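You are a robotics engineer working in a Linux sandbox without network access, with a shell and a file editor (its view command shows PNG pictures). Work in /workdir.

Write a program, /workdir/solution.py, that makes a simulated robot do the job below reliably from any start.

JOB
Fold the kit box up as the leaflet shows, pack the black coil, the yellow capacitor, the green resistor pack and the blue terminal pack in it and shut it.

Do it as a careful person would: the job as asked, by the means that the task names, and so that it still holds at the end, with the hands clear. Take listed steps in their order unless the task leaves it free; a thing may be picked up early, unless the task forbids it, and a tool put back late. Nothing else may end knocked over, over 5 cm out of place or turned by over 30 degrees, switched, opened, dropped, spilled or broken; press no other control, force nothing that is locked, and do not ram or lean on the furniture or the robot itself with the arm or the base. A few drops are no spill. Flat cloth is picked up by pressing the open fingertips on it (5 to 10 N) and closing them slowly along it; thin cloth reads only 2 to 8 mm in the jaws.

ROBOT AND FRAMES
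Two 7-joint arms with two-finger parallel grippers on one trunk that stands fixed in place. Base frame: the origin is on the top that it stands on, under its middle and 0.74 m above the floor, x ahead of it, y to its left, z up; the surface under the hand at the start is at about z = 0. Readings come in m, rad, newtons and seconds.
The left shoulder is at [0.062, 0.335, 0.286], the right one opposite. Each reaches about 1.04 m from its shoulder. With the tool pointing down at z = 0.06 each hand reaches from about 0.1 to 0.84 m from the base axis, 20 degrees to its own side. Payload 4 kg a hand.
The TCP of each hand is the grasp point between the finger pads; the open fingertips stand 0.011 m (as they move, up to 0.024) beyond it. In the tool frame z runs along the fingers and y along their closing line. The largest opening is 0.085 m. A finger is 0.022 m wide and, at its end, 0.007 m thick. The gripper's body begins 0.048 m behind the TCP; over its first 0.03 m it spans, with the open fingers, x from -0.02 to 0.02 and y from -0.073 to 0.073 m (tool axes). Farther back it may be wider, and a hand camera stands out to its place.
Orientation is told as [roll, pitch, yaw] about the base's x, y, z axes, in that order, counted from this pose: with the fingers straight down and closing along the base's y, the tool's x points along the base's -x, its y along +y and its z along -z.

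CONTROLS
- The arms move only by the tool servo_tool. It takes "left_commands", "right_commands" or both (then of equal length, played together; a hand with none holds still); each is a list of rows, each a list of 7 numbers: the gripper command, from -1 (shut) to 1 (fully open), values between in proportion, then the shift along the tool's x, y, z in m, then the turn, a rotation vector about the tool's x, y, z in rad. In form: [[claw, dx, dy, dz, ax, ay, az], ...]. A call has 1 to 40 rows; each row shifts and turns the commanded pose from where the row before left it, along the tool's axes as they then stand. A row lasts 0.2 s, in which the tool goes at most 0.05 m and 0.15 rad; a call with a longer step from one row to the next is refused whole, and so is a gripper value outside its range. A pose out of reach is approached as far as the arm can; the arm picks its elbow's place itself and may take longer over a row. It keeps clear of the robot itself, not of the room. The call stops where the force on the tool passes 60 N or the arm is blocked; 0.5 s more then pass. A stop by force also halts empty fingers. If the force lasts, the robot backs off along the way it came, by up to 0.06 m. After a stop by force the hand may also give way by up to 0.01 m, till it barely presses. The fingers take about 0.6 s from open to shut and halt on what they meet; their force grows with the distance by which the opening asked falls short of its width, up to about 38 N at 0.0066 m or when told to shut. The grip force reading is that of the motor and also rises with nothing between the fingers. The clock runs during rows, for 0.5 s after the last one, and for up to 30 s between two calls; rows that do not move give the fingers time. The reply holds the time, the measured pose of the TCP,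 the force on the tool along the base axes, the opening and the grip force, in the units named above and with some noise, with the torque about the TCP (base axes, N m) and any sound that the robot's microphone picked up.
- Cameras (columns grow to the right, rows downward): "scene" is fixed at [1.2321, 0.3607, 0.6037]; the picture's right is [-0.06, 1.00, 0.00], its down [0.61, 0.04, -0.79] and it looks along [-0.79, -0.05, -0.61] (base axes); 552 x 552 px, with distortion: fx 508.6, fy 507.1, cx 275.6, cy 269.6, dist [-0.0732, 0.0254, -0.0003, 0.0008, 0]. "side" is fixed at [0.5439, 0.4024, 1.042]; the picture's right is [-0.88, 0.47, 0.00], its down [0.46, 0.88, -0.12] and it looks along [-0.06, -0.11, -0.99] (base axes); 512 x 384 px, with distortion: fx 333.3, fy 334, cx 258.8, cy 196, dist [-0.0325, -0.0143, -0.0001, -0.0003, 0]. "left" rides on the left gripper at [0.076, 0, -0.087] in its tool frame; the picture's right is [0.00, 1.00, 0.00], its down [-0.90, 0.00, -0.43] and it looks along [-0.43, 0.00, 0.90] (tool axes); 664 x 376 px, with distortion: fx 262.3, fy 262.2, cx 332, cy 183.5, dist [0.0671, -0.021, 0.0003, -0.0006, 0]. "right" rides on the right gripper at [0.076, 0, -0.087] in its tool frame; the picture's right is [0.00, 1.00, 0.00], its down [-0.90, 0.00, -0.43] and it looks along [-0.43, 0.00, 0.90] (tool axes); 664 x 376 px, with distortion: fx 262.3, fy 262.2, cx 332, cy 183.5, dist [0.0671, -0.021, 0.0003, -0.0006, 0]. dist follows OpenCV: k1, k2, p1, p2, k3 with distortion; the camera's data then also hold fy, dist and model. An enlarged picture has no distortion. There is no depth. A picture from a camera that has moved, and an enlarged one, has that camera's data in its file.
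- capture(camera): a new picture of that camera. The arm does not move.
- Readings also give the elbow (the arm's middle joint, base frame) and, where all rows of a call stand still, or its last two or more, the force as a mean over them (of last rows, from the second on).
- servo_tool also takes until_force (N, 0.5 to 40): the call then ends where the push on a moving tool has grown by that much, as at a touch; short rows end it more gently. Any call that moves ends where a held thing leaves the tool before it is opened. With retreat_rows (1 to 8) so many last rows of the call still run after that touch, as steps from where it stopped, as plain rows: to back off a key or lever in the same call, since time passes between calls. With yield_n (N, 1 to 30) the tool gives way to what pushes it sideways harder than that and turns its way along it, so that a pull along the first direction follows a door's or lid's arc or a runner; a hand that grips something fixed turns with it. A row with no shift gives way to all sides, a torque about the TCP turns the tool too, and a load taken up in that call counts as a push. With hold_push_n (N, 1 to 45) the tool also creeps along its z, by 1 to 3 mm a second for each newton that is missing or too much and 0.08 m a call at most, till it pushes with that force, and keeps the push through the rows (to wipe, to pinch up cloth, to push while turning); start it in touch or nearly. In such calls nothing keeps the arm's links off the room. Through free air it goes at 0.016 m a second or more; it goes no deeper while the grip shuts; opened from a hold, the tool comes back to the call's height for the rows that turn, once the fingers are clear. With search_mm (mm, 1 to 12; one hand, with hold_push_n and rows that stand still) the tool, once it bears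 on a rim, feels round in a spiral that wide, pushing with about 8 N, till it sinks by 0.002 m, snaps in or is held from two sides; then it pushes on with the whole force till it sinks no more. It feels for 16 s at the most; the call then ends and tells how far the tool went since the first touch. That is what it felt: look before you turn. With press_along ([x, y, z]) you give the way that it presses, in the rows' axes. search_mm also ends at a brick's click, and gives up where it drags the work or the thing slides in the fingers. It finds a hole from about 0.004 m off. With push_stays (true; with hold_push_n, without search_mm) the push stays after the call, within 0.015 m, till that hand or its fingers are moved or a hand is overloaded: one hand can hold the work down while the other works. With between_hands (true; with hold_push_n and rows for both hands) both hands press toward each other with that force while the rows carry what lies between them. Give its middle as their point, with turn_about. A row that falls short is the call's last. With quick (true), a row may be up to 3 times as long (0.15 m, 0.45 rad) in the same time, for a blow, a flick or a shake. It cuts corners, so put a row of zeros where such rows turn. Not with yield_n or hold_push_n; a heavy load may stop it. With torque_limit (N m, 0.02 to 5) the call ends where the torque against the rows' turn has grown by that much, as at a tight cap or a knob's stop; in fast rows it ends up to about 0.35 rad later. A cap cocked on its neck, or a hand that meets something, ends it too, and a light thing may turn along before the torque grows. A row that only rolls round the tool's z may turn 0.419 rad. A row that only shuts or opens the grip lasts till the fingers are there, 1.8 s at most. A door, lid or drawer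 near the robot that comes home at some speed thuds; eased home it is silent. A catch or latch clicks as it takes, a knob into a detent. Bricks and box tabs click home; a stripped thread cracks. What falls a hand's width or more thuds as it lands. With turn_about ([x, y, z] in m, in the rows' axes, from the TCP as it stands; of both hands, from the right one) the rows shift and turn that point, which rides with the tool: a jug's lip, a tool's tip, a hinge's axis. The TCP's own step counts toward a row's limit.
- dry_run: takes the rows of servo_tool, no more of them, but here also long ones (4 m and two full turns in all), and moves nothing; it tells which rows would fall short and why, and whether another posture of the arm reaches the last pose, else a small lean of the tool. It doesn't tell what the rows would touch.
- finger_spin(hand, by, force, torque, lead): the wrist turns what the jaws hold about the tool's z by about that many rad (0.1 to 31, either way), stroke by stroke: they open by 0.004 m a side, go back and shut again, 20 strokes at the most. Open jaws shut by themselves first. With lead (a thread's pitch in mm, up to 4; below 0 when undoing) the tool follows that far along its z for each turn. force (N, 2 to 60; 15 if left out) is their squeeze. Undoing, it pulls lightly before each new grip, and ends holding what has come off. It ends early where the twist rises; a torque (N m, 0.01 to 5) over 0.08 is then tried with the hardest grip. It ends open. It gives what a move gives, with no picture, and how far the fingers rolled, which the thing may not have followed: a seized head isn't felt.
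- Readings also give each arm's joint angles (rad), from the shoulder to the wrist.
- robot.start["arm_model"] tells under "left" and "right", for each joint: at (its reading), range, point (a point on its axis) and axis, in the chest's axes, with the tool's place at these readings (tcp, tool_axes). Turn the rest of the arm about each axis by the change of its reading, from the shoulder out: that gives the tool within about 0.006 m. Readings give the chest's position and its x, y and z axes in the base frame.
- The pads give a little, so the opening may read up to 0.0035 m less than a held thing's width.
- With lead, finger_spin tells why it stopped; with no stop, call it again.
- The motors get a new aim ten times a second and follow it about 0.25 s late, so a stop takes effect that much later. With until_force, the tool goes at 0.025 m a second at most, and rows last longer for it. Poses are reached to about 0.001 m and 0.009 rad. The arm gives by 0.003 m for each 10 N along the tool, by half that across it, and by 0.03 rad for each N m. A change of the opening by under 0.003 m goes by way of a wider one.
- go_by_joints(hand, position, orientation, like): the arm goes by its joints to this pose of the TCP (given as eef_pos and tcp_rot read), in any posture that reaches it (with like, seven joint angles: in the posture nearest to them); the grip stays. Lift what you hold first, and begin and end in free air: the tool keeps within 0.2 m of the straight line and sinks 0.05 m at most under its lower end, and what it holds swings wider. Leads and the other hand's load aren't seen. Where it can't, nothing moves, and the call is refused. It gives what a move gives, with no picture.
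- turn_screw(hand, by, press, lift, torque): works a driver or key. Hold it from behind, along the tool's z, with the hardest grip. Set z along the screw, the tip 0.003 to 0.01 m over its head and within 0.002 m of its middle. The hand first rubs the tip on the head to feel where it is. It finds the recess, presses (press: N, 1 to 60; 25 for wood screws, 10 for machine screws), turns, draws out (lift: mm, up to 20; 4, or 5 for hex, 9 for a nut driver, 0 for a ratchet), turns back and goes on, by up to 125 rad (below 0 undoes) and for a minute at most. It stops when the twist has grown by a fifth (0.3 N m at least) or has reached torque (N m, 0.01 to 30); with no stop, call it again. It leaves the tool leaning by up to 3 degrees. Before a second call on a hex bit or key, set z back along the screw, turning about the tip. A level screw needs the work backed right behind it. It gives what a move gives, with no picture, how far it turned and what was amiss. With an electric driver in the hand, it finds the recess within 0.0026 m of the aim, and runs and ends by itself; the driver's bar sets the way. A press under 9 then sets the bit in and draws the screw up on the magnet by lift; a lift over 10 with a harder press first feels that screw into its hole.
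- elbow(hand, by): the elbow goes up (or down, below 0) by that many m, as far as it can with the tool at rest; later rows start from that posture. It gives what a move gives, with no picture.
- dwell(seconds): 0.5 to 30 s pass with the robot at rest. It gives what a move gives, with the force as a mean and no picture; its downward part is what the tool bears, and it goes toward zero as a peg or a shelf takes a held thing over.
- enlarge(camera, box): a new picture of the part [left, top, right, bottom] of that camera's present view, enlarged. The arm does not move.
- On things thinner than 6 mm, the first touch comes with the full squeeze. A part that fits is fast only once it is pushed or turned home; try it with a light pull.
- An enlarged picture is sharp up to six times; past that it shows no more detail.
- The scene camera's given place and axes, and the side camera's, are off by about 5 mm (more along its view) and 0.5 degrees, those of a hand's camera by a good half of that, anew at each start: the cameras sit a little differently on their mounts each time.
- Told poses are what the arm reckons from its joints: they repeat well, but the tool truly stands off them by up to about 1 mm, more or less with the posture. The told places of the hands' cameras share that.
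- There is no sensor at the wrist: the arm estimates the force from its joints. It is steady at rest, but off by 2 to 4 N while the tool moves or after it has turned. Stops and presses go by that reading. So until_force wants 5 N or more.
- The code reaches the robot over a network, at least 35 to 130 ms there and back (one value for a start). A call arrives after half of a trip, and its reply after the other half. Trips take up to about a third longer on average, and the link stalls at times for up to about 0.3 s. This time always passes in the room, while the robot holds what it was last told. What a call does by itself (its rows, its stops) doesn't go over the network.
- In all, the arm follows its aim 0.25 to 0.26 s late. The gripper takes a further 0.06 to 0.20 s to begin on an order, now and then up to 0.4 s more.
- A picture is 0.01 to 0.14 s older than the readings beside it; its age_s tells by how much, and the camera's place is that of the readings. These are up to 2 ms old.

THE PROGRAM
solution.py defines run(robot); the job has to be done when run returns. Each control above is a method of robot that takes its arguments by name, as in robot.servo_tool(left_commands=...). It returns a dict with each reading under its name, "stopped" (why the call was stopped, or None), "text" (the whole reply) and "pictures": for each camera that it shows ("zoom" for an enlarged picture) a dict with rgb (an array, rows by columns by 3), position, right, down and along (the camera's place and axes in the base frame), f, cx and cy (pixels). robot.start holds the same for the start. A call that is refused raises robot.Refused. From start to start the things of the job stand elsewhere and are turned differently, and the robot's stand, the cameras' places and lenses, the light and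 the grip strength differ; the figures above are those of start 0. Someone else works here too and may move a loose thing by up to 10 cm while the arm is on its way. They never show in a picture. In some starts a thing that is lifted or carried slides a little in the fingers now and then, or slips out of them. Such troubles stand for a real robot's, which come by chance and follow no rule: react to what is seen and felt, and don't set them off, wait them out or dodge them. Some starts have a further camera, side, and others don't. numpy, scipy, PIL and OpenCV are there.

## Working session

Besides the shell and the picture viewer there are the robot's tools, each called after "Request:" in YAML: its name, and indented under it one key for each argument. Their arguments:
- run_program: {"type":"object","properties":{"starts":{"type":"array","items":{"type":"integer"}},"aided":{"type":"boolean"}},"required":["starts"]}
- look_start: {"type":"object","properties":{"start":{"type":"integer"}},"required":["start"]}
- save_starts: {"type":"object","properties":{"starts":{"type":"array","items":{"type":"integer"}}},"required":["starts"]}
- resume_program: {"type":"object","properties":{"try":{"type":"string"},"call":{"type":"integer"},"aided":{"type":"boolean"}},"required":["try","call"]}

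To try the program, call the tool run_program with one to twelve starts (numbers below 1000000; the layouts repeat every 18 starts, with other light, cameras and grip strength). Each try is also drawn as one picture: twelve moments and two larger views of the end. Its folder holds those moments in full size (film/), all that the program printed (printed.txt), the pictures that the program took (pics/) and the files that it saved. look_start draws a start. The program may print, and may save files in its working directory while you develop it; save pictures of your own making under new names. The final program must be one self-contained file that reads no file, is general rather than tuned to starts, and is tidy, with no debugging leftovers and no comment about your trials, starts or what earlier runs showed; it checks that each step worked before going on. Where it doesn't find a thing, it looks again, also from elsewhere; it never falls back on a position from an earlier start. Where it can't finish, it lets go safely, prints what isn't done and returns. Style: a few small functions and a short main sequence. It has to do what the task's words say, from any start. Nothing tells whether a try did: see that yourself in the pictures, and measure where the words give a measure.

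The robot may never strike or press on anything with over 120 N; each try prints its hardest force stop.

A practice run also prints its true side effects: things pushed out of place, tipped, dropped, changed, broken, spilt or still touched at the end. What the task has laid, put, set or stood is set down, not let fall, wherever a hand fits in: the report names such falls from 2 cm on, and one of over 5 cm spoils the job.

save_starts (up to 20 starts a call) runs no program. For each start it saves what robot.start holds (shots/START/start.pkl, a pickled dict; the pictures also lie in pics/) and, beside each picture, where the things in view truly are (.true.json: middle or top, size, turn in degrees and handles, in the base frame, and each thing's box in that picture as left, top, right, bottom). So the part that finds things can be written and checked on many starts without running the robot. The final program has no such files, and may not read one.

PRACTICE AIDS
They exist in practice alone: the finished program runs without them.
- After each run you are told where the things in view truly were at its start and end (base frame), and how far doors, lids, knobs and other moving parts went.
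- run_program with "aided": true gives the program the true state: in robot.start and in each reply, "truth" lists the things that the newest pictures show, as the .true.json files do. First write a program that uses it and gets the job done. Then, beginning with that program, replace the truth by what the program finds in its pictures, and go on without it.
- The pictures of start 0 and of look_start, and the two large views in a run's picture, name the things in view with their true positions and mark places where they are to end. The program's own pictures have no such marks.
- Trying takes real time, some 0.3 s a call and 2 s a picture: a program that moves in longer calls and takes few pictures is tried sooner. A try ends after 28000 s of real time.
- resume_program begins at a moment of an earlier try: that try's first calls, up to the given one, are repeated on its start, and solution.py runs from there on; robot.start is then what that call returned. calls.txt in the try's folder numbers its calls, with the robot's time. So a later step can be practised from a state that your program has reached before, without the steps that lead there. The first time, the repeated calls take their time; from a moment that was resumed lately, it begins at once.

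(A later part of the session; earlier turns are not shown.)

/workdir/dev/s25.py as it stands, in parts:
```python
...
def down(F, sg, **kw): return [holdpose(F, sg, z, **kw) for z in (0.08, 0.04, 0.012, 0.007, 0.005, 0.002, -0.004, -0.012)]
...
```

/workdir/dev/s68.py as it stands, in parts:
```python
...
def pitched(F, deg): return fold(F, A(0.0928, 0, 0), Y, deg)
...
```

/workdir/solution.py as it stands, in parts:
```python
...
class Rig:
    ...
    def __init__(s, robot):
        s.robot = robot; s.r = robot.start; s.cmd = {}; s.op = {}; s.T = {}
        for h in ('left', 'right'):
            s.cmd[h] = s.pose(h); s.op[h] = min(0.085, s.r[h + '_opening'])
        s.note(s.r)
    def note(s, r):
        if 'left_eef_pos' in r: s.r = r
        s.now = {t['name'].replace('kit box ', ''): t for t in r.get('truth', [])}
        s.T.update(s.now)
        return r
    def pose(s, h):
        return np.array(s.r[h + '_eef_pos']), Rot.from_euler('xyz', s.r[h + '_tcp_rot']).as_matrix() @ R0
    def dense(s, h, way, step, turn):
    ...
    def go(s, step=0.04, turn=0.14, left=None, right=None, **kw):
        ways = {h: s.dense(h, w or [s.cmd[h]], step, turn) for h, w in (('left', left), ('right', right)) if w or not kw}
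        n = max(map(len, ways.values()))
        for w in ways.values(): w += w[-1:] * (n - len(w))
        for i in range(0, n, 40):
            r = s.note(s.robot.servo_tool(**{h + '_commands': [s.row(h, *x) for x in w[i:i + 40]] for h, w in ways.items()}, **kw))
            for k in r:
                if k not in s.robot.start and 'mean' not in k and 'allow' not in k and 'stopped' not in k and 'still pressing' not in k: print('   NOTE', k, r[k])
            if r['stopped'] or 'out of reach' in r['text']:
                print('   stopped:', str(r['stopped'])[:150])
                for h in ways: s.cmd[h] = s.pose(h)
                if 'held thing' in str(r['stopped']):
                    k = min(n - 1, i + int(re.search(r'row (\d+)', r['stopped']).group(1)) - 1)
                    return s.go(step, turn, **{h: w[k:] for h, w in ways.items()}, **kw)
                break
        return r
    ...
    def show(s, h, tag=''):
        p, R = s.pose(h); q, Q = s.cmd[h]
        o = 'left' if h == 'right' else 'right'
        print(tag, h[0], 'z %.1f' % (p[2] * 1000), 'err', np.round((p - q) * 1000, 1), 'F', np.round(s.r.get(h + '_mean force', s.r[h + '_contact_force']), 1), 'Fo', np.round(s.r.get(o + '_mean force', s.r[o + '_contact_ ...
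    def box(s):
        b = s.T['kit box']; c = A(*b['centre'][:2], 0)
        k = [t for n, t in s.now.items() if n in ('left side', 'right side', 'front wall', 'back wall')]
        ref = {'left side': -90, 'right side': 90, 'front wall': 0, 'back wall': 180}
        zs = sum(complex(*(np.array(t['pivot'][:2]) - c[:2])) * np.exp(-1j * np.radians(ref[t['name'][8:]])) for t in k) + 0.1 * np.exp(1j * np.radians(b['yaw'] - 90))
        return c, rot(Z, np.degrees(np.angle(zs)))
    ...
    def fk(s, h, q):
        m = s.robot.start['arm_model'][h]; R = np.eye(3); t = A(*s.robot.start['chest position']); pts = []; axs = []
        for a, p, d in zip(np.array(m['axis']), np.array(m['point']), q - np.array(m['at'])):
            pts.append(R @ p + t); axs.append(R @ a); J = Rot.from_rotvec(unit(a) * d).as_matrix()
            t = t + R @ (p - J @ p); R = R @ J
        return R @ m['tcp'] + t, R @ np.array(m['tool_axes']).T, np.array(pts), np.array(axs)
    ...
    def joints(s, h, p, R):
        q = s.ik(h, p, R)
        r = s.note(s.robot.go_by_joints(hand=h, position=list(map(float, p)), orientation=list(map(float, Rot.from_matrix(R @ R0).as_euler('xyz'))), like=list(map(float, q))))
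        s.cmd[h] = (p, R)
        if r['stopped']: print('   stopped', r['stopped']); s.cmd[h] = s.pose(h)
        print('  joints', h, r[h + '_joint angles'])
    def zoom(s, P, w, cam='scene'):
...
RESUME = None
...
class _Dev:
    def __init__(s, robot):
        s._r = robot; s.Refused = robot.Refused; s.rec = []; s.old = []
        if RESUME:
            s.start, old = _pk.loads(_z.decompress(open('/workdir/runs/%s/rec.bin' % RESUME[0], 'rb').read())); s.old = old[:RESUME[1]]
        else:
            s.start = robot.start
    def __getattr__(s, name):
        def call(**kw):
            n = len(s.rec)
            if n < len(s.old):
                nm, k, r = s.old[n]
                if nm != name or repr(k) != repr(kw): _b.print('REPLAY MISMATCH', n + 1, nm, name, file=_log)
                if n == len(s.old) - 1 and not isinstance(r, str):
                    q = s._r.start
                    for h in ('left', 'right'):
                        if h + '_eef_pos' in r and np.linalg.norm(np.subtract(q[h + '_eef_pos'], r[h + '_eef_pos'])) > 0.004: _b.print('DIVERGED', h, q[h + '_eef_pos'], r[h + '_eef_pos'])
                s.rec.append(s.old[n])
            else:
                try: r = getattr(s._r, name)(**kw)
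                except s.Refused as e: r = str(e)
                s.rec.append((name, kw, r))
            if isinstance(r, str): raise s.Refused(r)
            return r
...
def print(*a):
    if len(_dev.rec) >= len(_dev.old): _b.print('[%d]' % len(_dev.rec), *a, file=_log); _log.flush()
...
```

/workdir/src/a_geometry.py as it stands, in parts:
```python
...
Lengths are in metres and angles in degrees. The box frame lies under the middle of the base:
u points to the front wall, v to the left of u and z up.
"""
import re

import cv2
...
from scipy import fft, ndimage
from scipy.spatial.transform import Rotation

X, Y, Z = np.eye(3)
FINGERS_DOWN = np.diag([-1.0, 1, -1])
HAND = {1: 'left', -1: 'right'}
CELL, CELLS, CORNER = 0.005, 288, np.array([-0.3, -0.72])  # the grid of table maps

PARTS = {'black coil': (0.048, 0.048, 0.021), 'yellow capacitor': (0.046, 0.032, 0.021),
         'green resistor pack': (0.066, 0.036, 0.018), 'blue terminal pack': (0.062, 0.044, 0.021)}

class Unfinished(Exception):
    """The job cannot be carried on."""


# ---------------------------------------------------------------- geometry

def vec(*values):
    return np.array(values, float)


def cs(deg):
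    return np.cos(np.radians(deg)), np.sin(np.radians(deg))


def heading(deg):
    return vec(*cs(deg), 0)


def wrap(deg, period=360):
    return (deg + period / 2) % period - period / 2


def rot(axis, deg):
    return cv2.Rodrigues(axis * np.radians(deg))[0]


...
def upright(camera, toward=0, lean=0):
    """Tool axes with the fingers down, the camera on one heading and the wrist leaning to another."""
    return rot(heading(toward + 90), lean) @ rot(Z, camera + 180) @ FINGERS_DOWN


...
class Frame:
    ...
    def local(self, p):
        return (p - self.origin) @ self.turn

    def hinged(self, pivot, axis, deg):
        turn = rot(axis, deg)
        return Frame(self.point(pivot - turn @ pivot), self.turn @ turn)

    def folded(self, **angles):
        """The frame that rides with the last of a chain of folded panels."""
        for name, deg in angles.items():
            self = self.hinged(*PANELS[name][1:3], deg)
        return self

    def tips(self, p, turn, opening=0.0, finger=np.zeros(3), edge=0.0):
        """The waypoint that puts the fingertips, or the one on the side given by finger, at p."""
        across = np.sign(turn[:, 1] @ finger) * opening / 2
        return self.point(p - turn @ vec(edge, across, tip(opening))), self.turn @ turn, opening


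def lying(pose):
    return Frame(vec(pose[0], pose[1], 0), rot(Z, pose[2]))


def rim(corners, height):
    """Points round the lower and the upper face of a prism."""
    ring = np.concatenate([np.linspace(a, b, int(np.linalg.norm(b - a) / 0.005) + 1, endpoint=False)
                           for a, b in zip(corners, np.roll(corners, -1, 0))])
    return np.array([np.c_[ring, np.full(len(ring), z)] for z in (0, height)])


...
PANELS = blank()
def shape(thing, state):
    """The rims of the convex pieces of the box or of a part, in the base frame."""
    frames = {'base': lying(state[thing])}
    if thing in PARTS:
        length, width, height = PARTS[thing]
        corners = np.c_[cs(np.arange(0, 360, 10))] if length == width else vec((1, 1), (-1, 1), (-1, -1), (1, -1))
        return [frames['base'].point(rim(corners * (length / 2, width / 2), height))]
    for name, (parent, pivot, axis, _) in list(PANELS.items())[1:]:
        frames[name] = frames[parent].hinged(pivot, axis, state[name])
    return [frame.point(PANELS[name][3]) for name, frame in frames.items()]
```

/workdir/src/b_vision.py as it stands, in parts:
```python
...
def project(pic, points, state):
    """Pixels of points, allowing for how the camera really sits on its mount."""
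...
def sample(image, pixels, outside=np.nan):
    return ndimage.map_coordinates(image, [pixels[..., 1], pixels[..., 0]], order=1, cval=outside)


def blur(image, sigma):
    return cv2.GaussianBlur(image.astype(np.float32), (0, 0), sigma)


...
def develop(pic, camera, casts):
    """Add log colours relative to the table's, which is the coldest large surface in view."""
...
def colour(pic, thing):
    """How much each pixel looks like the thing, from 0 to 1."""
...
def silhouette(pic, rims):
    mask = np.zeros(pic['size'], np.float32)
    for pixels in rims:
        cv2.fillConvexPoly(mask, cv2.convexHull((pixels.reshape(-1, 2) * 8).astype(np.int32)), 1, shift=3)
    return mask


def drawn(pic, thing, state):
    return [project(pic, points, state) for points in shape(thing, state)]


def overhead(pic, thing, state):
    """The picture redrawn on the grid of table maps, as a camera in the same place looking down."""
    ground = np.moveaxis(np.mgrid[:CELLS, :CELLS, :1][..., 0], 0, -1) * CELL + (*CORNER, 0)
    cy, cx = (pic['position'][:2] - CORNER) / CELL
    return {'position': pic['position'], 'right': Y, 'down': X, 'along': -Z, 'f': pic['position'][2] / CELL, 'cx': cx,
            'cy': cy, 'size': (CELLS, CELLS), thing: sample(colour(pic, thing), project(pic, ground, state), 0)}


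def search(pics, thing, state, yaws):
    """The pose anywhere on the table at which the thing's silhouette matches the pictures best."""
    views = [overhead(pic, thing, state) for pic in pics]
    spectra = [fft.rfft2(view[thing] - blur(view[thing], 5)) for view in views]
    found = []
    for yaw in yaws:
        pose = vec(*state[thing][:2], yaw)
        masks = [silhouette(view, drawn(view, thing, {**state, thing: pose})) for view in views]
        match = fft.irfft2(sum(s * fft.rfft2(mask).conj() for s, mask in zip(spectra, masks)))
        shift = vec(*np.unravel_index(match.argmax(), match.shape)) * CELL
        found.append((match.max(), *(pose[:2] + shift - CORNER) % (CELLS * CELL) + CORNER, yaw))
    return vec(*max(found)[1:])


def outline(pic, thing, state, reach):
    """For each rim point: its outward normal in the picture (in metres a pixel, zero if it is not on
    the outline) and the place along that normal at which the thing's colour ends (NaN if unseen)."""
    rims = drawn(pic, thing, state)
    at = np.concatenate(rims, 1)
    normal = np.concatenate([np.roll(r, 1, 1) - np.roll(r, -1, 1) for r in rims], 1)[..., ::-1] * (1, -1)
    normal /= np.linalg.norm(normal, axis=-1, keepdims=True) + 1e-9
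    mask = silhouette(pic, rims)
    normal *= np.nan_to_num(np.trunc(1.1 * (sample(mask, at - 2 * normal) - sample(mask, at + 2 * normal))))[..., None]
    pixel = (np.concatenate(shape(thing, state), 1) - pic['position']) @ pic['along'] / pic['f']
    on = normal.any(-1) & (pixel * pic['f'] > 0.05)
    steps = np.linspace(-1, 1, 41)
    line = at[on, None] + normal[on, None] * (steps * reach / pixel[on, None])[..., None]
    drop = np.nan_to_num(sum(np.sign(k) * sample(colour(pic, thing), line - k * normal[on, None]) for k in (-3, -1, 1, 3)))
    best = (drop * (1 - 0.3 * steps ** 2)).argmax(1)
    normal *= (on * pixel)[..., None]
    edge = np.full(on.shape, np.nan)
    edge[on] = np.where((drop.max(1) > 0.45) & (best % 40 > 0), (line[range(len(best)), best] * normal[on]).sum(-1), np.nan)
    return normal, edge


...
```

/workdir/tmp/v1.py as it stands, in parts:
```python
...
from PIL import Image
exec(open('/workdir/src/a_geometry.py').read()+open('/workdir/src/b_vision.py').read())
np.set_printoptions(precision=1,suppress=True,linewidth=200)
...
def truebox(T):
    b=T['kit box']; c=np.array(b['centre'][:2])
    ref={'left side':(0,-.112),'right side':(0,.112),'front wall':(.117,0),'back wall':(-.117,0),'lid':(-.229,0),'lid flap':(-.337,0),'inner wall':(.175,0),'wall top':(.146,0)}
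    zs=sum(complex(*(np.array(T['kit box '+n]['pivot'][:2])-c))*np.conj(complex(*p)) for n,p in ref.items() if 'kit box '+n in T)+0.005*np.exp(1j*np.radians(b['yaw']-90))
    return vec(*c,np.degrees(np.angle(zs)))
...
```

View /workdir/tmp/a.png

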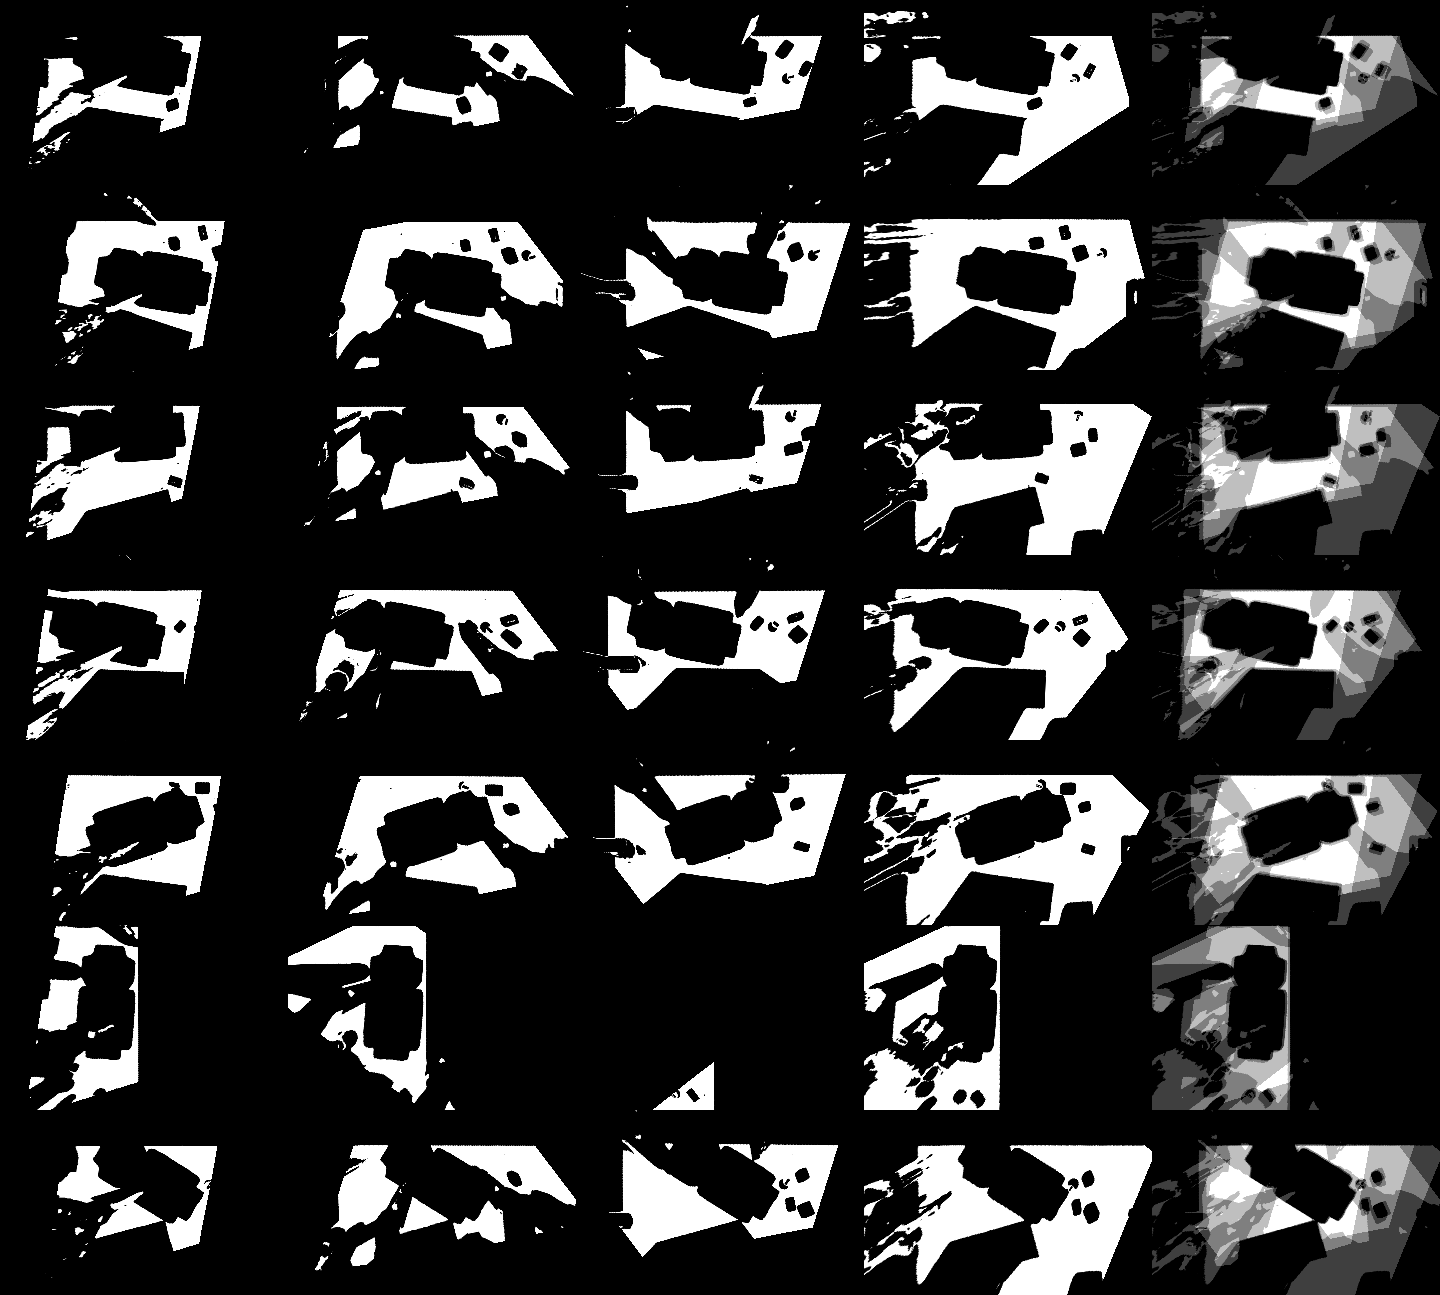

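```bash
cd /workdir/src && python3 - <<'E'
s=open('a_geometry.py').read()
s=s.replace("""CELL, CELLS, CORNER = 0.005, 288, np.array([-0.3, -0.72])  # the grid of table maps
""","""OTHER = {'left': 'right', 'right': 'left'}
CELL, CELLS, CORNER = 0.005, 288, np.array([-0.3, -0.72, 0])  # the grid of table maps
GROUND = CORNER + CELL * np.moveaxis(np.mgrid[:CELLS, :CELLS, :1][..., 0], 0, -1)
""")
s=s.replace('''class Unfinished(Exception):
    """The job cannot be carried on."""
''','''class Unfinished(Exception):
    """The job cannot be carried on."""


class Blocked(Exception):
    """A move did not get to its end."""
''')
s=s.replace('''def wrap(''','''def bearing(v):
    return np.degrees(np.arctan2(v[1], v[0]))


def length(v):
    return np.linalg.norm(v, axis=-1)


def wrap(''')
s=s.replace('''    def folded(self''','''    def pitched(self, deg):
        """The frame of the tray when it is tipped about its front edge."""
        return self.hinged(0.0928 * X, Y, deg)

    def folded(self''')
s=s.replace('''        length, width, height = PARTS[thing]
        corners = np.c_[cs(np.arange(0, 360, 10))] if length == width else vec((1, 1), (-1, 1), (-1, -1), (1, -1))
        return [frames['base'].point(rim(corners * (length / 2, width / 2), height))]
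''','''        long, wide, high = PARTS[thing]
        corners = np.c_[cs(np.arange(0, 360, 10))] if long == wide else vec((1, 1), (-1, 1), (-1, -1), (1, -1))
        return [lying(state[thing]).point(rim(corners * (long / 2, wide / 2), high))]
    frames = {'base': lying(state['box']).pitched(state['pitch'])}
''').replace('''    frames = {'base': lying(state[thing])}
''','').replace("int(np.linalg.norm(b - a) / 0.005)","int(length(b - a) / 0.005)").replace("import re\n","import itertools\nimport re\n")
open('a_geometry.py','w').write(s)
s=open('b_vision.py').read()
a=s.index('def overhead'); b=s.index('def outline')
s=s[:a]+'''def hidden(pic, arms):
    """The pixels that the arms, given as chains of points, may cover."""
    mask = np.zeros(pic['size'], np.uint8)
    for point in arms:
        depth = (point - pic['position']) @ pic['along']
        if depth > 0.1:
            cv2.circle(mask, project(pic, point, {}).astype(int).tolist(), int(0.06 * pic['f'] / depth), 1, -1)
    return mask


def overhead(pic, image, state):
    """An image redrawn on the grid of table maps, as by a camera in the same place that looks down."""
    cy, cx, f = (pic['position'] - CORNER) / CELL
    return {'position': pic['position'], 'right': Y, 'down': X, 'along': -Z, 'f': f, 'cx': cx, 'cy': cy,
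            'size': (CELLS, CELLS), 'image': sample(image, project(pic, GROUND, state), 0)}


def search(pics, thing, state, yaws, region):
    """The pose in a region of the table at which the thing's silhouette matches the pictures best."""
    views = [overhead(pic, colour(pic, thing), state) for pic in pics]
    spectra = [fft.rfft2(view['image'] - blur(view['image'], 5)) for view in views]
    cell = tuple(((state[thing] - CORNER)[:2] / CELL).astype(int))
    found = []
    for yaw in yaws:
        guess = {**state, thing: GROUND[cell] + yaw * Z}
        masks = [silhouette(view, drawn(view, thing, guess)) for view in views]
        match = fft.irfft2(sum(spectrum * fft.rfft2(mask).conj() for spectrum, mask in zip(spectra, masks)))
        match = np.roll(match, cell, (0, 1))[region]
        found.append((match.max(), *GROUND[region][match.argmax(), :2], yaw))
    return vec(*max(found)[1:])


def gauge(pics, state, crease):
    """The angle of a crease whose silhouette matches best; the expected one where the pictures don't tell."""
    contrasts = [(colour(pic, 'box') - blur(colour(pic, 'box'), 6)) / 2.4 for pic in pics]

    def match(deg):
        pieces = shape('box', {**state, crease: deg})
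        masks = [silhouette(pic, [project(pic, points, state) for points in pieces]) for pic in pics]
        return sum(map(np.vdot, contrasts, masks)) - 4 * np.sqrt(abs(deg - state[crease]))

    return max(np.arange(state[crease] % 4, 40 if crease == 'pitch' else 120, 4), key=match)


'''+s[b:]
s=s.replace("on = normal.any(-1) & (pixel * pic['f'] > 0.05)","on = normal.any(-1) & (pixel * pic['f'] > 0.05) & (sample(pic['hidden'], at, 1) == 0)")
s=s.replace("normal /= np.linalg.norm(normal, axis=-1, keepdims=True) + 1e-9","normal /= length(normal)[..., None] + 1e-9")
open('b_vision.py','w').write(s)
E
cat > c_rig.py <<'E'
# ---------------------------------------------------------------- the robot

class Rig:
    """Both arms and the cameras, and what is known of the things on the table.

    A waypoint is (TCP position, tool axes, opening). The state holds (x, y, yaw) of the box and of
    each part, the angle of each crease and how each camera sits on its mount."""

    def __init__(self, robot):
        self.robot, self.reply, self.casts = robot, robot.start, {}
        self.aim = {hand: self.pose(hand) for hand in OTHER}
        self.shoulder = {hand: np.add(self.reply['chest position'], self.reply['arm_model'][hand]['point'][1])
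                         for hand in OTHER}
        self.in_reach = (GROUND[..., 0] > -0.1) & np.any([length(GROUND - s) < 0.97 for s in self.shoulder.values()], 0)
        self.state = {**dict.fromkeys([*PANELS, 'pitch'], 0.0), **dict.fromkeys(['box', *PARTS], GROUND.mean((0, 1))),
                      **dict.fromkeys(['scene', *OTHER], np.zeros(6))}

    @property
    def box(self):
        return lying(self.state['box'])

    def opening(self, hand):
        return self.reply[hand + '_opening']

    def pose(self, hand):
        turn = Rotation.from_euler('xyz', self.reply[hand + '_tcp_rot']).as_matrix() @ FINGERS_DOWN
        return vec(*self.reply[hand + '_eef_pos']), turn, self.opening(hand)

    def posture(self, hand, waypoint):
        """How far the wrist is from the shoulder, and how far the camera is turned from facing away from it."""
        arm = waypoint[0] - 0.31 * waypoint[1][:, 2] - self.shoulder[hand]
        return length(arm), wrap(bearing(waypoint[1][:, 0]) - bearing(arm))

    def unwind(self, hand, waypoint):
        """Go by the joints to a waypoint with the fingers down, in the plain elbow-up posture."""
        side = -1 if hand == 'left' else 1
        like = np.radians([side * bearing(waypoint[0] - self.shoulder[hand]), 28, 0, 80, 0, 72, -self.posture(hand, waypoint)[1]])
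        angles = Rotation.from_matrix(waypoint[1] @ FINGERS_DOWN).as_euler('xyz')
        try:
            self.reply = self.robot.go_by_joints(hand=hand, position=waypoint[0].tolist(), orientation=angles.tolist(),
                                                 like=like.tolist())
            self.aim[hand] = self.pose(hand) if self.reply['stopped'] else waypoint
        except self.robot.Refused:
            self.move(**{hand: [waypoint]})

    def path(self, hand, waypoints, step):
        """Waypoints one row apart. The first leg turns the way that the last joint has room for."""
        path = [self.aim[hand]]
        (p, turn, _), first = path[0], waypoints[0]
        roll = self.posture(hand, first)[1] + np.degrees(self.reply[hand + '_joint angles'][6])
        if 150 < abs(roll) < 320 and max(turn[2, 2], first[1][2, 2]) < -0.6:
            roll += wrap(bearing(first[1][:, 0]) - bearing(turn[:, 0]) - roll)
            waypoints = [((p + first[0]) / 2, rot(Z, roll / 2) @ turn, first[2]), *waypoints]
        for goal, goal_turn, opening in waypoints:
            p, turn, _ = path[-1]
            spin = Rotation.from_matrix(turn.T @ goal_turn).as_rotvec()
            rows = int(max(length(goal - p) / step, length(spin) / 0.14)) + 1
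            path += [(p + (goal - p) * t, turn @ cv2.Rodrigues(spin * t)[0], opening) for t in np.linspace(0, 1, rows + 1)[1:]]
        return path[1:]

    def row(self, hand, waypoint):
        (p, turn, _), self.aim[hand] = self.aim[hand], waypoint
        spin = Rotation.from_matrix(turn.T @ waypoint[1]).as_rotvec()
        return vec(min(1, waypoint[2] / 0.0425 - 1), *(waypoint[0] - p) @ turn, *spin).tolist()

    def move(self, step=0.04, **ways):
        """Take the hands through their waypoints; a hand without any keeps its aim."""
        paths = {hand: self.path(hand, ways.get(hand) or [self.aim[hand]], step) for hand in OTHER}
        count = max(map(len, paths.values()))
        paths = {hand: path + path[-1:] * (count - len(path)) for hand, path in paths.items()}
        self.reply = self.robot.servo_tool(**{hand + '_commands': [self.row(hand, waypoint) for waypoint in path[:40]]
                                              for hand, path in paths.items()})
        stop, done = self.reply['stopped'], 40
        for hand in OTHER:
            aim = self.aim[hand]
            short = hand + ' hand out of reach' in self.reply['text']
            if stop or short:
                self.aim[hand] = (*self.pose(hand)[:2], aim[2])
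            if short and not stop and length(aim[0] - self.aim[hand][0]) > 0.012:
                raise Blocked(f'the {hand} hand cannot reach')
        if stop:
            if 'held thing' not in stop:
                raise Blocked(stop)
            done = int(re.search(r'row (\d+)|$', stop).group(1) or min(count, 40)) - 1
        if done < count:
            self.move(step, **{hand: path[done:] for hand, path in paths.items()})

    def go(self, hand, waypoints):
        self.move(**{hand: waypoints})

    def picture(self, camera, points=None):
        """A new picture; from the scene camera, enlarged to the given points if they are in its view."""
        whole = self.robot.start['pictures']['scene']
        pixels = np.zeros((1, 2)) if points is None else project(whole, points, {}).reshape(-1, 2)
        half = np.ptp(pixels, axis=0).max() / 2 + 25
        middle = (pixels.min(0) + pixels.max(0)) / 2
        crop = np.clip([middle - half, middle + half], 0, whole['rgb'].shape[1::-1]).round()
        if min(crop[1] - crop[0]) > 40:
            pic = self.robot.enlarge(camera=camera, box=crop.ravel().tolist())['pictures']['zoom']
        else:
            pic = self.robot.capture(camera=camera)['pictures'][camera]
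        joints = [(s * (1, 1, 0), s, self.reply[hand + '_elbow'], p - 0.31 * turn[:, 2], p - 0.06 * turn[:, 2])
                  for hand, s in self.shoulder.items() for p, turn, _ in [self.aim[hand]]]
        pic = develop(pic, camera, self.casts)
        pic['hidden'] = hidden(pic, np.concatenate([np.linspace(a, b, 10) for arm in joints for a, b in zip(arm, arm[1:])]))
        return pic

    def views(self, thing, hands=OTHER):
        return [self.picture('scene', np.concatenate(shape(thing, self.state), 1)), *map(self.picture, hands)]


# ---------------------------------------------------------------- finding things

def hover(rig, height=0.2):
    """Both hands above the base with their cameras on the outside, where all cameras see the box."""
    x, y, yaw = rig.state['box']
    frame = lying((max(x, 0.34), y, np.clip(yaw, -10, 10)))
    rig.move(**{hand: [frame.tips(vec(0, s * 0.12, height), upright(s * 90))] for s, hand in HAND.items()})


def find(rig, thing, pics, slack=None):
    """Update the pose of the box or of a part, searching for it if it is not where it was. True if seen."""
    slack = {thing: vec(0.01, 0.01, 3 if thing == 'box' else 20), **(slack or {})}
    state, share = fit(pics, thing, rig.state, slack)
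    if share < 0.5:
        moved = dict(rig.state)
        for _ in range(2):
            moved[thing] = search(pics, thing, moved, range(-180, 180, 4) if thing == 'box' else range(0, 180, 15), rig.in_reach)
        state, share = max((state, share), fit(pics, thing, moved, slack), key=lambda found: found[1])
    if share > 0.3:
        rig.state = state
    return share > 0.3


def locate(rig, *creases):
    """Look at the box, measuring the named creases afresh."""
    for _ in range(2):
        pics = rig.views('box')
        slack = {name: 4 for name in [*PANELS, 'pitch'] if rig.state[name] > 3}
        seen = find(rig, 'box', pics, slack)
        for name in creases:
            rig.state[name] = gauge(pics, rig.state, name)
        if find(rig, 'box', pics, slack) if creases else seen:
            return
    raise Blocked('the box is not in sight')


def look_round(rig, middle):
    """Pictures of the table round a point, from two sides with each hand and from the scene camera."""
    frame, pics = lying((np.clip(middle[0], 0.36, 0.45), np.clip(middle[1], -0.15, 0.15), 0)), []
    rig.move(**{hand: [(np.maximum(p, (-1, -1, 0.36)), turn, 0.085)] for hand, (p, turn, _) in rig.aim.items()})
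    for s, hand in HAND.items():
        rig.unwind(hand, frame.tips(vec(0.15, s * 0.14, 0.34), upright(-s * 25), 0.085))
    pics += map(rig.picture, OTHER)
    rig.move(**{hand: [frame.tips(vec(0, s * 0.16, 0.3), upright(s * 100 + 10), 0.085)] for s, hand in HAND.items()})
    return pics + [*map(rig.picture, OTHER), rig.picture('scene')]


def survey(rig):
    """Find the flat blank, calibrate the cameras on it, find the parts and map the table."""
    find(rig, 'box', [rig.picture('scene')])
    pics, mount = [], np.repeat((0.003, 0.005), 3)
    for aside in (0, -0.2, 0.2):
        pics += look_round(rig, rig.box.point(-0.08 * X) + aside * Y)
        slack = {'left': mount, 'right': mount, 'scene': 2 * mount}
        missing = [] if find(rig, 'box', pics, slack) and find(rig, 'box', pics + rig.views('box', ()), slack) else ['box']
        missing += [name for name in PARTS if not find(rig, name, pics)]
        if not missing:
            return Table(rig, pics)
    raise Unfinished('not found: ' + ', '.join(missing))


E
cat > d_table.py <<'E'
# ---------------------------------------------------------------- room on the table

FLAT = np.concatenate([points[0, ::5] for *_, points in PANELS.values()])
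FINGER_ROOM = vec((0, 0.17, 0), (0, -0.17, 0), (0.23, -0.02, 0), (0.23, 0.045, 0))
CAMERA_ROOM = vec(*[(u, s * v, 0) for s in HAND for u, v in ((-0.17, 0.16), (-0.06, 0.2), (0, 0.2), (0.06, 0.2), (0.17, 0.16))])
PRESSED = vec((0, 0.06, 0), (0, -0.06, 0), (0.06, 0.04, 0), (0.1, -0.05, 0))


def placed(poses, points):
    """Points of the box frame in the base frame, for many poses (x, y, yaw) at once."""
    c, s = cs(poses[..., 2, None, None])
    return poses[..., None, :] * (1, 1, 0) + c * points + s * np.cross(Z, points)


def lack(value, wanted):
    return np.maximum(wanted - value, 0)


def clearance(state, name, points):
    """How far points are from a part, along the table."""
    beyond = abs(lying(state[name]).local(points)) - vec(*PARTS[name]) / 2
    return length(np.maximum(beyond[..., :2], 0))


class Table:
    """Maps of how far each spot is from the table's edge and from what else stands on it."""

    def __init__(self, rig, pics):
        self.rig = rig
        views = [overhead(pic, colour(pic, 'table') * (1 - pic['hidden']), rig.state) for pic in pics]
        bare = ndimage.binary_opening(np.max([view['image'] for view in views], 0) > 0.5)
        ours = np.zeros_like(bare)
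        for thing in ('box', *PARTS):
            ours |= silhouette(views[0], [(points[0] - CORNER)[:, 1::-1] / CELL for points in shape(thing, rig.state)]) > 0
        labels = ndimage.label(ndimage.binary_closing(bare | ours, iterations=4))[0]
        clear = labels == np.median(labels[ours])
        top = silhouette(views[0], [np.argwhere(clear)[:, ::-1]]) > 0
        taken = ndimage.binary_opening(top & ~clear, iterations=2)
        for post in (Z, *rig.shoulder.values()):
            taken |= length((GROUND - post)[..., :2]) < 0.048
        self.maps = {name: (ndimage.distance_transform_edt(mask) - ndimage.distance_transform_edt(~mask)) * CELL
                     for name, mask in (('edge', top), ('things', ~taken))}

    def room(self, name, points):
        cells = np.clip(np.rint((points - CORNER) / CELL).astype(int), 0, CELLS - 1)
        return self.maps[name][cells[..., 0], cells[..., 1]].min(-1)

    def in_way(self, points):
        return [clearance(self.rig.state, name, points).min(-1) < 0.02 for name in PARTS]

    def work_place(self):
        """The pose of the blank at which both hands reach all round it and have room."""
        poses = np.mgrid[0.26:0.56:0.01, -0.1:0.3:0.01, -36:13:4].reshape(3, -1).T
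        left, right = (length((placed(poses, vec(*spots)) - self.rig.shoulder[hand])[..., :2]) for hand, spots in
                       (('left', [(-0.12, 0.125, 0)]), ('right', [(0.09, -0.05, 0), (0, -0.16, 0)])))
        low = np.r_[FLAT, FINGER_ROOM]
        faults = (lack(self.room('things', placed(poses, np.r_[low, CAMERA_ROOM])), 0.02) + lack(0.69, right.max(1))
                  + lack(self.room('edge', placed(poses, PRESSED)), 0.02) + lack(np.c_[left, right].min(1), 0.275))
        cost = 60 * faults + length((poses - (0.45, 0.16, -4)) / (0.2, 0.2, 30)) + 0.15 * sum(self.in_way(placed(poses, low)))
        return poses[cost.argmin()]

    def route(self, goal):
        """Poses along which the blank can slide to the goal, found by bending the straight way at random."""
        start, random, found = self.rig.state['box'], np.random.default_rng(0), []
        blend = np.array([np.interp(np.linspace(0, 3, 25), range(4), knot) for knot in np.eye(4)]).T
        turn = wrap(goal[2] - start[2])
        for turn in [turn] + [turn - 360 * np.sign(turn)] * int(abs(turn) > 120):
            best = np.linspace(start, (*goal[:2], start[2] + turn), 4)
            for spread in 0.06 * 0.75 ** np.arange(9):
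                knots = np.repeat(best[None], 80, 0)
                knots[1:, 1:3] += random.normal(size=(79, 2, 3)) * spread * (1, 1, 200)
                poses = blend @ knots
                swept = placed(poses, FLAT)
                faults = lack(self.room('things', swept), 0.02) + lack(self.room('edge', placed(poses, Z[None])), 0.08)
                cost = 30 * faults.mean(1) + length(np.diff(swept, axis=1)).mean(2).sum(1)
                best = knots[cost.argmin()]
            found.append((cost.min(), blend @ best))
        return min(found, key=lambda way: way[0])[1]

    def free_spot(self, name, keep_off, hand, reach):
        """The nearest spot for a part that is clear of the given points and of all else."""
        spots, state = GROUND[::3, ::3].reshape(-1, 1, 3), self.rig.state
        arm = length((spots[:, 0] - self.rig.shoulder[hand])[:, :2])
        faults = (lack(self.room('edge', spots), 0.06) + lack(self.room('things', spots), 0.11) + lack(arm, 0.3) + lack(reach, arm)
                  + lack(KDTree(keep_off).query(spots[:, 0])[0], 0.075)
                  + sum(lack(clearance(state, other, spots[:, 0]), 0.07) for other in PARTS if other != name))
        return spots[np.argmin(30 * faults + length((spots[:, 0] - state[name])[:, :2])), 0]


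def slide(rig, poses):
    """Slide the flat blank under a fingertip of each hand, as far along the poses as one stroke can turn it."""
    poses = poses[np.cumsum(abs(poses[:, 2] - poses[0, 2]) > 75) == 0]
    across = 0.08 * heading(90 - (poses[:, 2].min() + poses[:, 2].max()) / 2)

    def both(poses, *heights):
        return {hand: [Frame().tips(lying(pose).point(s * across + z * Z), upright(s * 80)) for pose in poses for z in heights]
                for s, hand in HAND.items()}

    rig.move(**both(poses[:1], 0.05, 0.015, 0.006, 0.002, -0.001))
    rig.move(0.01, **both([*poses[::3], poses[-1]], -0.001))
    rig.move(**both(poses[-1:], 0.006, 0.05))
    rig.state['box'] = vec(*poses[-1, :2], wrap(poses[-1, 2]))


def make_room(rig, table):
    """Bring the blank to where it can be folded, first putting aside the parts that are in its way."""
    goal = table.work_place()
    for _ in range(12):
        hover(rig)
        locate(rig)
        pics = [rig.picture('scene')]
        for name in PARTS:
            find(rig, name, pics)
        there = length(placed(goal, FLAT) - placed(rig.state['box'], FLAT)).max() < 0.018
        way = rig.state['box'][None] if there else table.route(goal)
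        swept = np.r_[placed(way, FLAT).reshape(-1, 3), placed(way[-1], FINGER_ROOM)]
        blocking = list(itertools.compress(PARTS, table.in_way(swept)))
        if blocking:
            put_aside(rig, table, blocking[0], swept, 0.82)
        elif there:
            return
        else:
            slide(rig, way)
    raise Unfinished('the blank could not be brought to where there is room to fold it')


# ---------------------------------------------------------------- handling the parts

def holding(spot, camera, lean, width, z, opening=0.0):
    """The waypoint at which the pads hold a part that is z above the spot."""
    p = spot * (1, 1, 0) + 0.007 * cs(lean)[1] * heading(camera) + (z + 0.006 + lean / 9000) * Z
    return (*Frame().tips(p, upright(camera, camera + 180, lean), width)[:2], opening)


def strain(rig, hand, waypoint):
    """How far a waypoint is outside what the arm does with ease."""
    arm, roll = rig.posture(hand, waypoint)
    return lack(0.71, arm) + lack(arm, 0.27) + lack(160, abs(roll)) / 500


def best_grip(rig, table, name, least_lean=0, hands=OTHER):
    """The hand, camera heading, lean and width for taking a part, keeping the fingers off its neighbours."""
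    state, (long, wide, _) = rig.state, PARTS[name]

    def cost(grip):
        hand, camera, lean, width = grip
        waypoint = holding(state[name], *grip[1:], 0)
        fingers = lying((*state[name][:2], camera)).point(np.outer((1, -1), (width / 2 + 0.016) * Y))
        tight = sum(lack(clearance(state, other, fingers).min(), 0.018) for other in PARTS if other != name)
        body = Frame(*waypoint[:2]).point([(0, 0.07, -0.06), (0, -0.07, -0.06), (0.09, 0, -0.09), (0, 0, -0.15), (0, 0, -0.3)])
        faults = 3 * strain(rig, hand, waypoint) + tight + lack(table.room('things', body), 0.01) / 2
        return 3000 * faults + lean + 400 * width + abs(rig.posture(hand, waypoint)[1]) / 30 + 30 * (hand == 'right')

    return min(((hand, state[name][2] + turn, lean, long if turn % 180 else wide) for hand in hands
                for turn in range(0, 360, 15 if long == wide else 90) for lean in (0, 15, 25, 35, 45) if lean >= least_lean), key=cost)


def take(rig, table, name, *limits):
    """Grip a part, after a last look from right above it. Returns the grip, or None if that failed."""
    for _ in range(4):
        hand, *grip = best_grip(rig, table, name, *limits)
        was, s = rig.state[name], 1 if hand == 'left' else -1
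        rig.move(**{hand: [holding(was, *grip, z, 0.085) for z in (0.13, 0.075)],
                    OTHER[hand]: [Frame().tips(vec(0.36, -s * 0.3, 0.36), upright(-s * 60))]})
        if not find(rig, name, rig.views(name, [hand])) and not find(rig, name, look_round(rig, was)):
            return None
        if length((rig.state[name] - was) / (1, 1, 1000)) < 0.015:
            break
    else:
        return None
    spot, width = rig.state[name], grip[2]
    grip[0] += spot[2] - was[2]
    rig.go(hand, [holding(spot, *grip, z, min(0.085, width + 0.022)) for z in (0.06, 0.045, 0.03, 0.015, 0.005, 0)]
           + [holding(spot, *grip, 0)] * 6)
    return (hand, *grip) if rig.opening(hand) > 0.012 else None


def carry(rig, name, grip, spot, camera):
    """Carry a gripped part low over the table and set it down. True if it stayed in the fingers."""
    hand, first, lean, width = grip
    start = rig.state[name] * (1, 1, 0)
    rolls = [rig.posture(hand, holding(p, c, lean, width, 0))[1] for p, c in ((start, first), (spot, camera))]
    turn = rolls[1] - rolls[0] + wrap(camera - first - rolls[1] + rolls[0])
    for t in np.linspace(0, 1, 2 + int(length(spot - start) / 0.04)).reshape(1, -1):
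        places = start + np.outer(t, spot - start)
        heights = np.interp(abs(rig.box.local(places))[:, :2].max(1), (0.16, 0.2), (0.068 if rig.state['front'] else 0.032, 0.032))
        rig.go(hand, [holding(p, first + turn * k, lean, width, z) for p, k, z in zip(places, t, heights)])
    if rig.opening(hand) < 0.012:
        return False
    rig.go(hand, [holding(spot, camera, lean, width, spot[2] + z) for z in (0.012, 0.004, 0)])
    held = rig.opening(hand) > 0.012
    rig.go(hand, [holding(spot, camera, lean, width, spot[2] + z, rig.opening(hand) + 0.008) for z in (0, 0, 0, 0, 0.02, 0.13)])
    rig.state[name] = vec(*spot[:2], rig.state[name][2] + turn)
    return held


def put_aside(rig, table, name, keep_off, reach):
    hand = best_grip(rig, table, name)[0]
    spot = table.free_spot(name, keep_off, hand, reach)
    arm = (spot - rig.shoulder[hand])[:2]
    grip = take(rig, table, name, min(45, (length(arm) - 0.7) * 200), [hand])
    if grip:
        carry(rig, name, grip, spot, bearing(arm))
    rise(rig)


def rise(rig, height=0.15):
    """Open the fingers a little and lift both hands straight up."""
    now = {hand: (p, turn, rig.opening(hand) + 0.012 * (p[2] < height)) for hand, (p, turn, _) in rig.aim.items()}
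    rig.move(**{hand: [w] * 3 + [(np.maximum(w[0], (-1, -1, height)), *w[1:])] for hand, w in now.items()})


E
sed -i 's/from scipy.spatial.transform import Rotation/from scipy.spatial import KDTree\nfrom scipy.spatial.transform import Rotation/' a_geometry.py
cat > z_main.py <<'E'
def run(robot):
    rig = Rig(robot)
    table = survey(rig)
    make_room(rig, table)
E
cat > ../dev/wrap2.py <<'E'

# ---------------- development wrapper ----------------
import pickle as _pk, builtins as _b, traceback as _tb, zlib as _z, sys as _sys, time as _t
np.set_printoptions(precision=1, suppress=True, linewidth=200)
_log = open('log.txt', 'w')
_NM = {'left side': 'right_side', 'right side': 'left_side', 'front wall': 'front', 'wall top': 'top', 'inner wall': 'inner', 'back wall': 'back', 'lid': 'lid', 'lid flap': 'flap',
       'left lid wing': 'right_wing', 'right lid wing': 'left_wing', 'left front ear': 'right_front_ear', 'right front ear': 'left_front_ear', 'left back ear': 'right_back_ear', 'right back ear': 'left_back_ear'}
_ab = lambda n: ''.join(w[0] for w in n.split('_')) if '_' in n else n.split()[0][:5]
class _Dev:
    def __init__(s, robot):
        s._r = robot; s.Refused = robot.Refused; s.rec = []; s.old = []; s.T = {}; s.shown = {}; s.fresh = set()
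        if RESUME:
            s.start, old = _pk.loads(_z.decompress(open('/workdir/runs/%s/rec.bin' % RESUME[0], 'rb').read())); s.old = old[:RESUME[1]]
        else:
            s.start = robot.start
        s.truth(s.start)
    def truth(s, r):
        now = {t['name'].replace('kit box ', ''): t for t in r.get('truth', [])}; out = []; new = {}
        for n, t in now.items():
            if n in _NM: new[_NM[n]] = t['now']
            elif n in PARTS or n == 'leaflet': new[n] = vec(*t['centre'][:2], t['yaw'], t['centre'][2], t['tilt'])
            elif n == 'kit box':
                c = vec(*t['centre'][:2]); ref = {'left side': -90, 'right side': 90, 'front wall': 0, 'back wall': 180}
                zs = sum(complex(*(vec(*now[k]['pivot'][:2]) - c)) * np.exp(-1j * np.radians(a)) for k, a in ref.items() if k in now) + 0.1 * np.exp(1j * np.radians(t['yaw'] - 90))
                yaw = np.degrees(np.angle(zs)); c = c - heading(yaw)[:2] * (0.0928 * (1 - cs(t['tilt'])[0]) + 0.0015 * cs(t['tilt'])[1])
                new['box'] = vec(*c, yaw, t['centre'][2], t['tilt']); new['pitch'] = t['tilt']
        s.T.update(new); s.fresh = set(new)
        for n, v in new.items():
            o = s.shown.get(n, v * 0)
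            if np.size(v) == 1:
                if abs(v - o) > 2.5 and n != 'pitch': out.append('%s=%.0f' % (_ab(n), v)); s.shown[n] = v
            elif np.max(abs(v - o) / (0.003, 0.003, 1.5, 0.003, 2)) > 1:
                out.append('%s(%.0f,%.0f,%.0f y%.0f t%.0f)' % (_ab(n), v[0] * 1000, v[1] * 1000, v[3] * 1000, v[2], v[4])); s.shown[n] = v
        return ' '.join(out)
    def __getattr__(s, name):
        def call(**kw):
            n = len(s.rec)
            if n < len(s.old):
                nm, k, r = s.old[n]
                if nm != name or any(np.shape(k.get(a)) != np.shape(b) or (not isinstance(b, str) and not np.allclose(k[a], b, atol=3e-4)) for a, b in kw.items()): _b.print('REPLAY MISMATCH', n + 1, nm, name, file=_log)
                if n == len(s.old) - 1 and not isinstance(r, str):
                    q = s._r.start
                    for h in ('left', 'right'):
                        if h + '_eef_pos' in r and h + '_eef_pos' in q and np.linalg.norm(np.subtract(q[h + '_eef_pos'], r[h + '_eef_pos'])) > 0.004: _b.print('DIVERGED', h, q[h + '_eef_pos'], r[h + '_eef_pos'])
                s.rec.append(s.old[n])
            else:
                try: r = getattr(s._r, name)(**kw)
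                except s.Refused as e: r = str(e)
                s.rec.append((name, kw, r))
            f = _sys._getframe(1)
            while f.f_code.co_name in ('move', 'go', 'picture', 'views', 'unwind'): f = f.f_back
            if isinstance(r, str): _say(f.f_code.co_name, 'REFUSED', r[:200]); raise s.Refused(r)
            tr = s.truth(r); ex = [('HELD' if 'held thing' in r['stopped'] else 'STOP ' + r['stopped'][:90])] if r.get('stopped') else []
            ex += ['%s:%s' % (k[:24], str(r[k])[:110]) for k in r if 'heard' in k or 'reach' in k]
            if 'pictures' not in r or not r['pictures']:
                hs = ' '.join('%s%.0f F%s' % (h[0].upper(), r[h + '_opening'] * 1000, ','.join('%.0f' % x for x in r[h + '_contact_force'])) for h in ('left', 'right'))
                _say('%.0fs %s:%d' % (r['time'], f.f_code.co_name, f.f_lineno - f.f_code.co_firstlineno), hs, *ex, '|', tr)
            elif tr or ex: _say('   pic', *ex, '|', tr)
            return r
        return call
_dev = None
def _say(*a):
    if len(_dev.rec) >= len(_dev.old) or LOUD: _b.print('[%d]' % len(_dev.rec), *a, file=_log); _log.flush()
_find, _fit, _shares = find, fit, []
def fit(*a, **k):
    r = _fit(*a, **k); _shares.append(round(float(r[1]), 2)); return r
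def find(rig, thing, *a, **k):
    _shares.clear(); ok = _find(rig, thing, *a, **k); T, st = _dev.T, rig.state; e = ''
    if thing in T: e = 'err %.1f %.1f %.1f' % (*(st[thing][:2] - T[thing][:2]) * 1000, wrap(st[thing][2] - T[thing][2], {'box': 360, 'black coil': 0.01}.get(thing, 180)))
    else: e = 'at %.0f %.0f %.1f' % (*st[thing][:2] * 1000, st[thing][2])
    if thing == 'box': e += ' ' + ' '.join('%s %.0f%s' % (_ab(n), st[n], '/%.0f' % T[n] if n in T else '') for n in [*PANELS, 'pitch'] if abs(st[n] - T.get(n, 0)) > 2.5)
    _say('   see', _ab(thing), _shares, e, '' if ok else 'LOST'); return ok
_run = run
def run(robot):
    global _dev
    _dev = _Dev(robot)
    try: _run(_dev)
    except Exception: _b.print(_tb.format_exc(), file=_log); _b.print('CRASH', _tb.format_exc()[-600:])
    finally:
        _log.flush(); open('rec.bin', 'wb').write(_z.compress(_pk.dumps((_dev.start, _dev.rec)), 1))
LOUD = False
E
cat > ../dev/mk2.sh <<'E'
#!/bin/bash
# usage: [R="try call"] [FINAL=1] mk2.sh
cd /workdir/src
( cat [a-z]_*.py; if [ -z "$FINAL" ]; then if [ -n "$R" ]; then set -- $R; echo "RESUME = ('$1', $2)"; else echo "RESUME = None"; fi; cat ../dev/wrap2.py; fi ) > /workdir/solution.py; python3 -m py_compile /workdir/solution.py; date
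E
chmod +x ../dev/mk2.sh; ../dev/mk2.sh; df -h /workdir | tail -1; du -sh /workdir/runs; python3 - <<'E'
import sys; sys.path.insert(0,'/workdir/dev')
import pickle,zlib
st,R=pickle.loads(zlib.decompress(open('/workdir/runs/033_start32/rec.bin','rb').read()))
print(R[2][2]['text'][:700]); print(list(R[1][2])); print(list(R[6][2]), R[6][1], {k:v for k,v in R[6][2]['pictures']['zoom'].items() if k!='rgb'}); print({k:v for k,v in R[5][2]['pictures']['scene'].items() if k!='rgb'})
E
```

```text
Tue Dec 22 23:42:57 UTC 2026
/dev/vda        252G  2.0G   80G   3% /
418M	/workdir/runs
time: 10.7
left_eef_pos: [0.4353, 0.3244, 0.2831]
left_tcp_rot: [-0.003, 0.0, -2.215]
left_contact_force: [3.2, 1.8, -0.8]
left_ft_torque: [-0.25, 0.34, 0.2]
left_opening: 0.0852
left_gripper_force: 0.0
left_joint angles: [0.202, 0.19, 0.23, 1.728, -0.044, 1.23, -0.888]
left_elbow: [0.14, 0.319, 0.699]
right_eef_pos: [0.4306, -0.2542, 0.3033]
right_tcp_rot: [0.0, -0.002, -0.922]
right_contact_force: [0.9, 2.0, 4.5]
right_ft_torque: [-0.44, 0.04, 0.11]
right_opening: 0.0852
right_gripper_force: 0.1
right_joint angles: [1.007, 1.1, 2.197, 1.695, -0.951, 2.049, -3.063]
right_elbow: [0.2751, -0.0191, 0.472]
right hand out of reach, approached as far as the arm can: row 8 (row 8: joint 6, 7 at it
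['stopped', 'text', 'taken', 'truth', 'pictures']
['stopped', 'text', '1.83 times; it has an f, cx and cy of its own', 'truth', 'pictures'] {'camera': 'scene', 'box': [169.95122699509406, 179.854783006463, 466.3345575759645, 476.2381135873335]} {'position': array([0.7941, 0.6586, 0.6886]), 'right': array([-0.7368,  0.6761,  0.    ]), 'down': array([ 0.4012,  0.4372, -0.8049]), 'along': array([-0.5442, -0.5931, -0.5934]), 'f': 977.5, 'cx': 196.4, 'cy': 166.0, 'age_s': 0.09}
{'position': array([0.7941, 0.6586, 0.6886]), 'right': array([-0.7368,  0.6761,  0.    ]), 'down': array([ 0.4012,  0.4372, -0.8049]), 'along': array([-0.5442, -0.5931, -0.5934]), 'f': 534.9, 'cx': 275.6, 'cy': 269.6, 'fy': 533.4, 'dist': array([-0.0732,  0.0254, -0.0003,  0.0008,  0.    ]), 'model': 'radial', 'age_s': 0.077}
```

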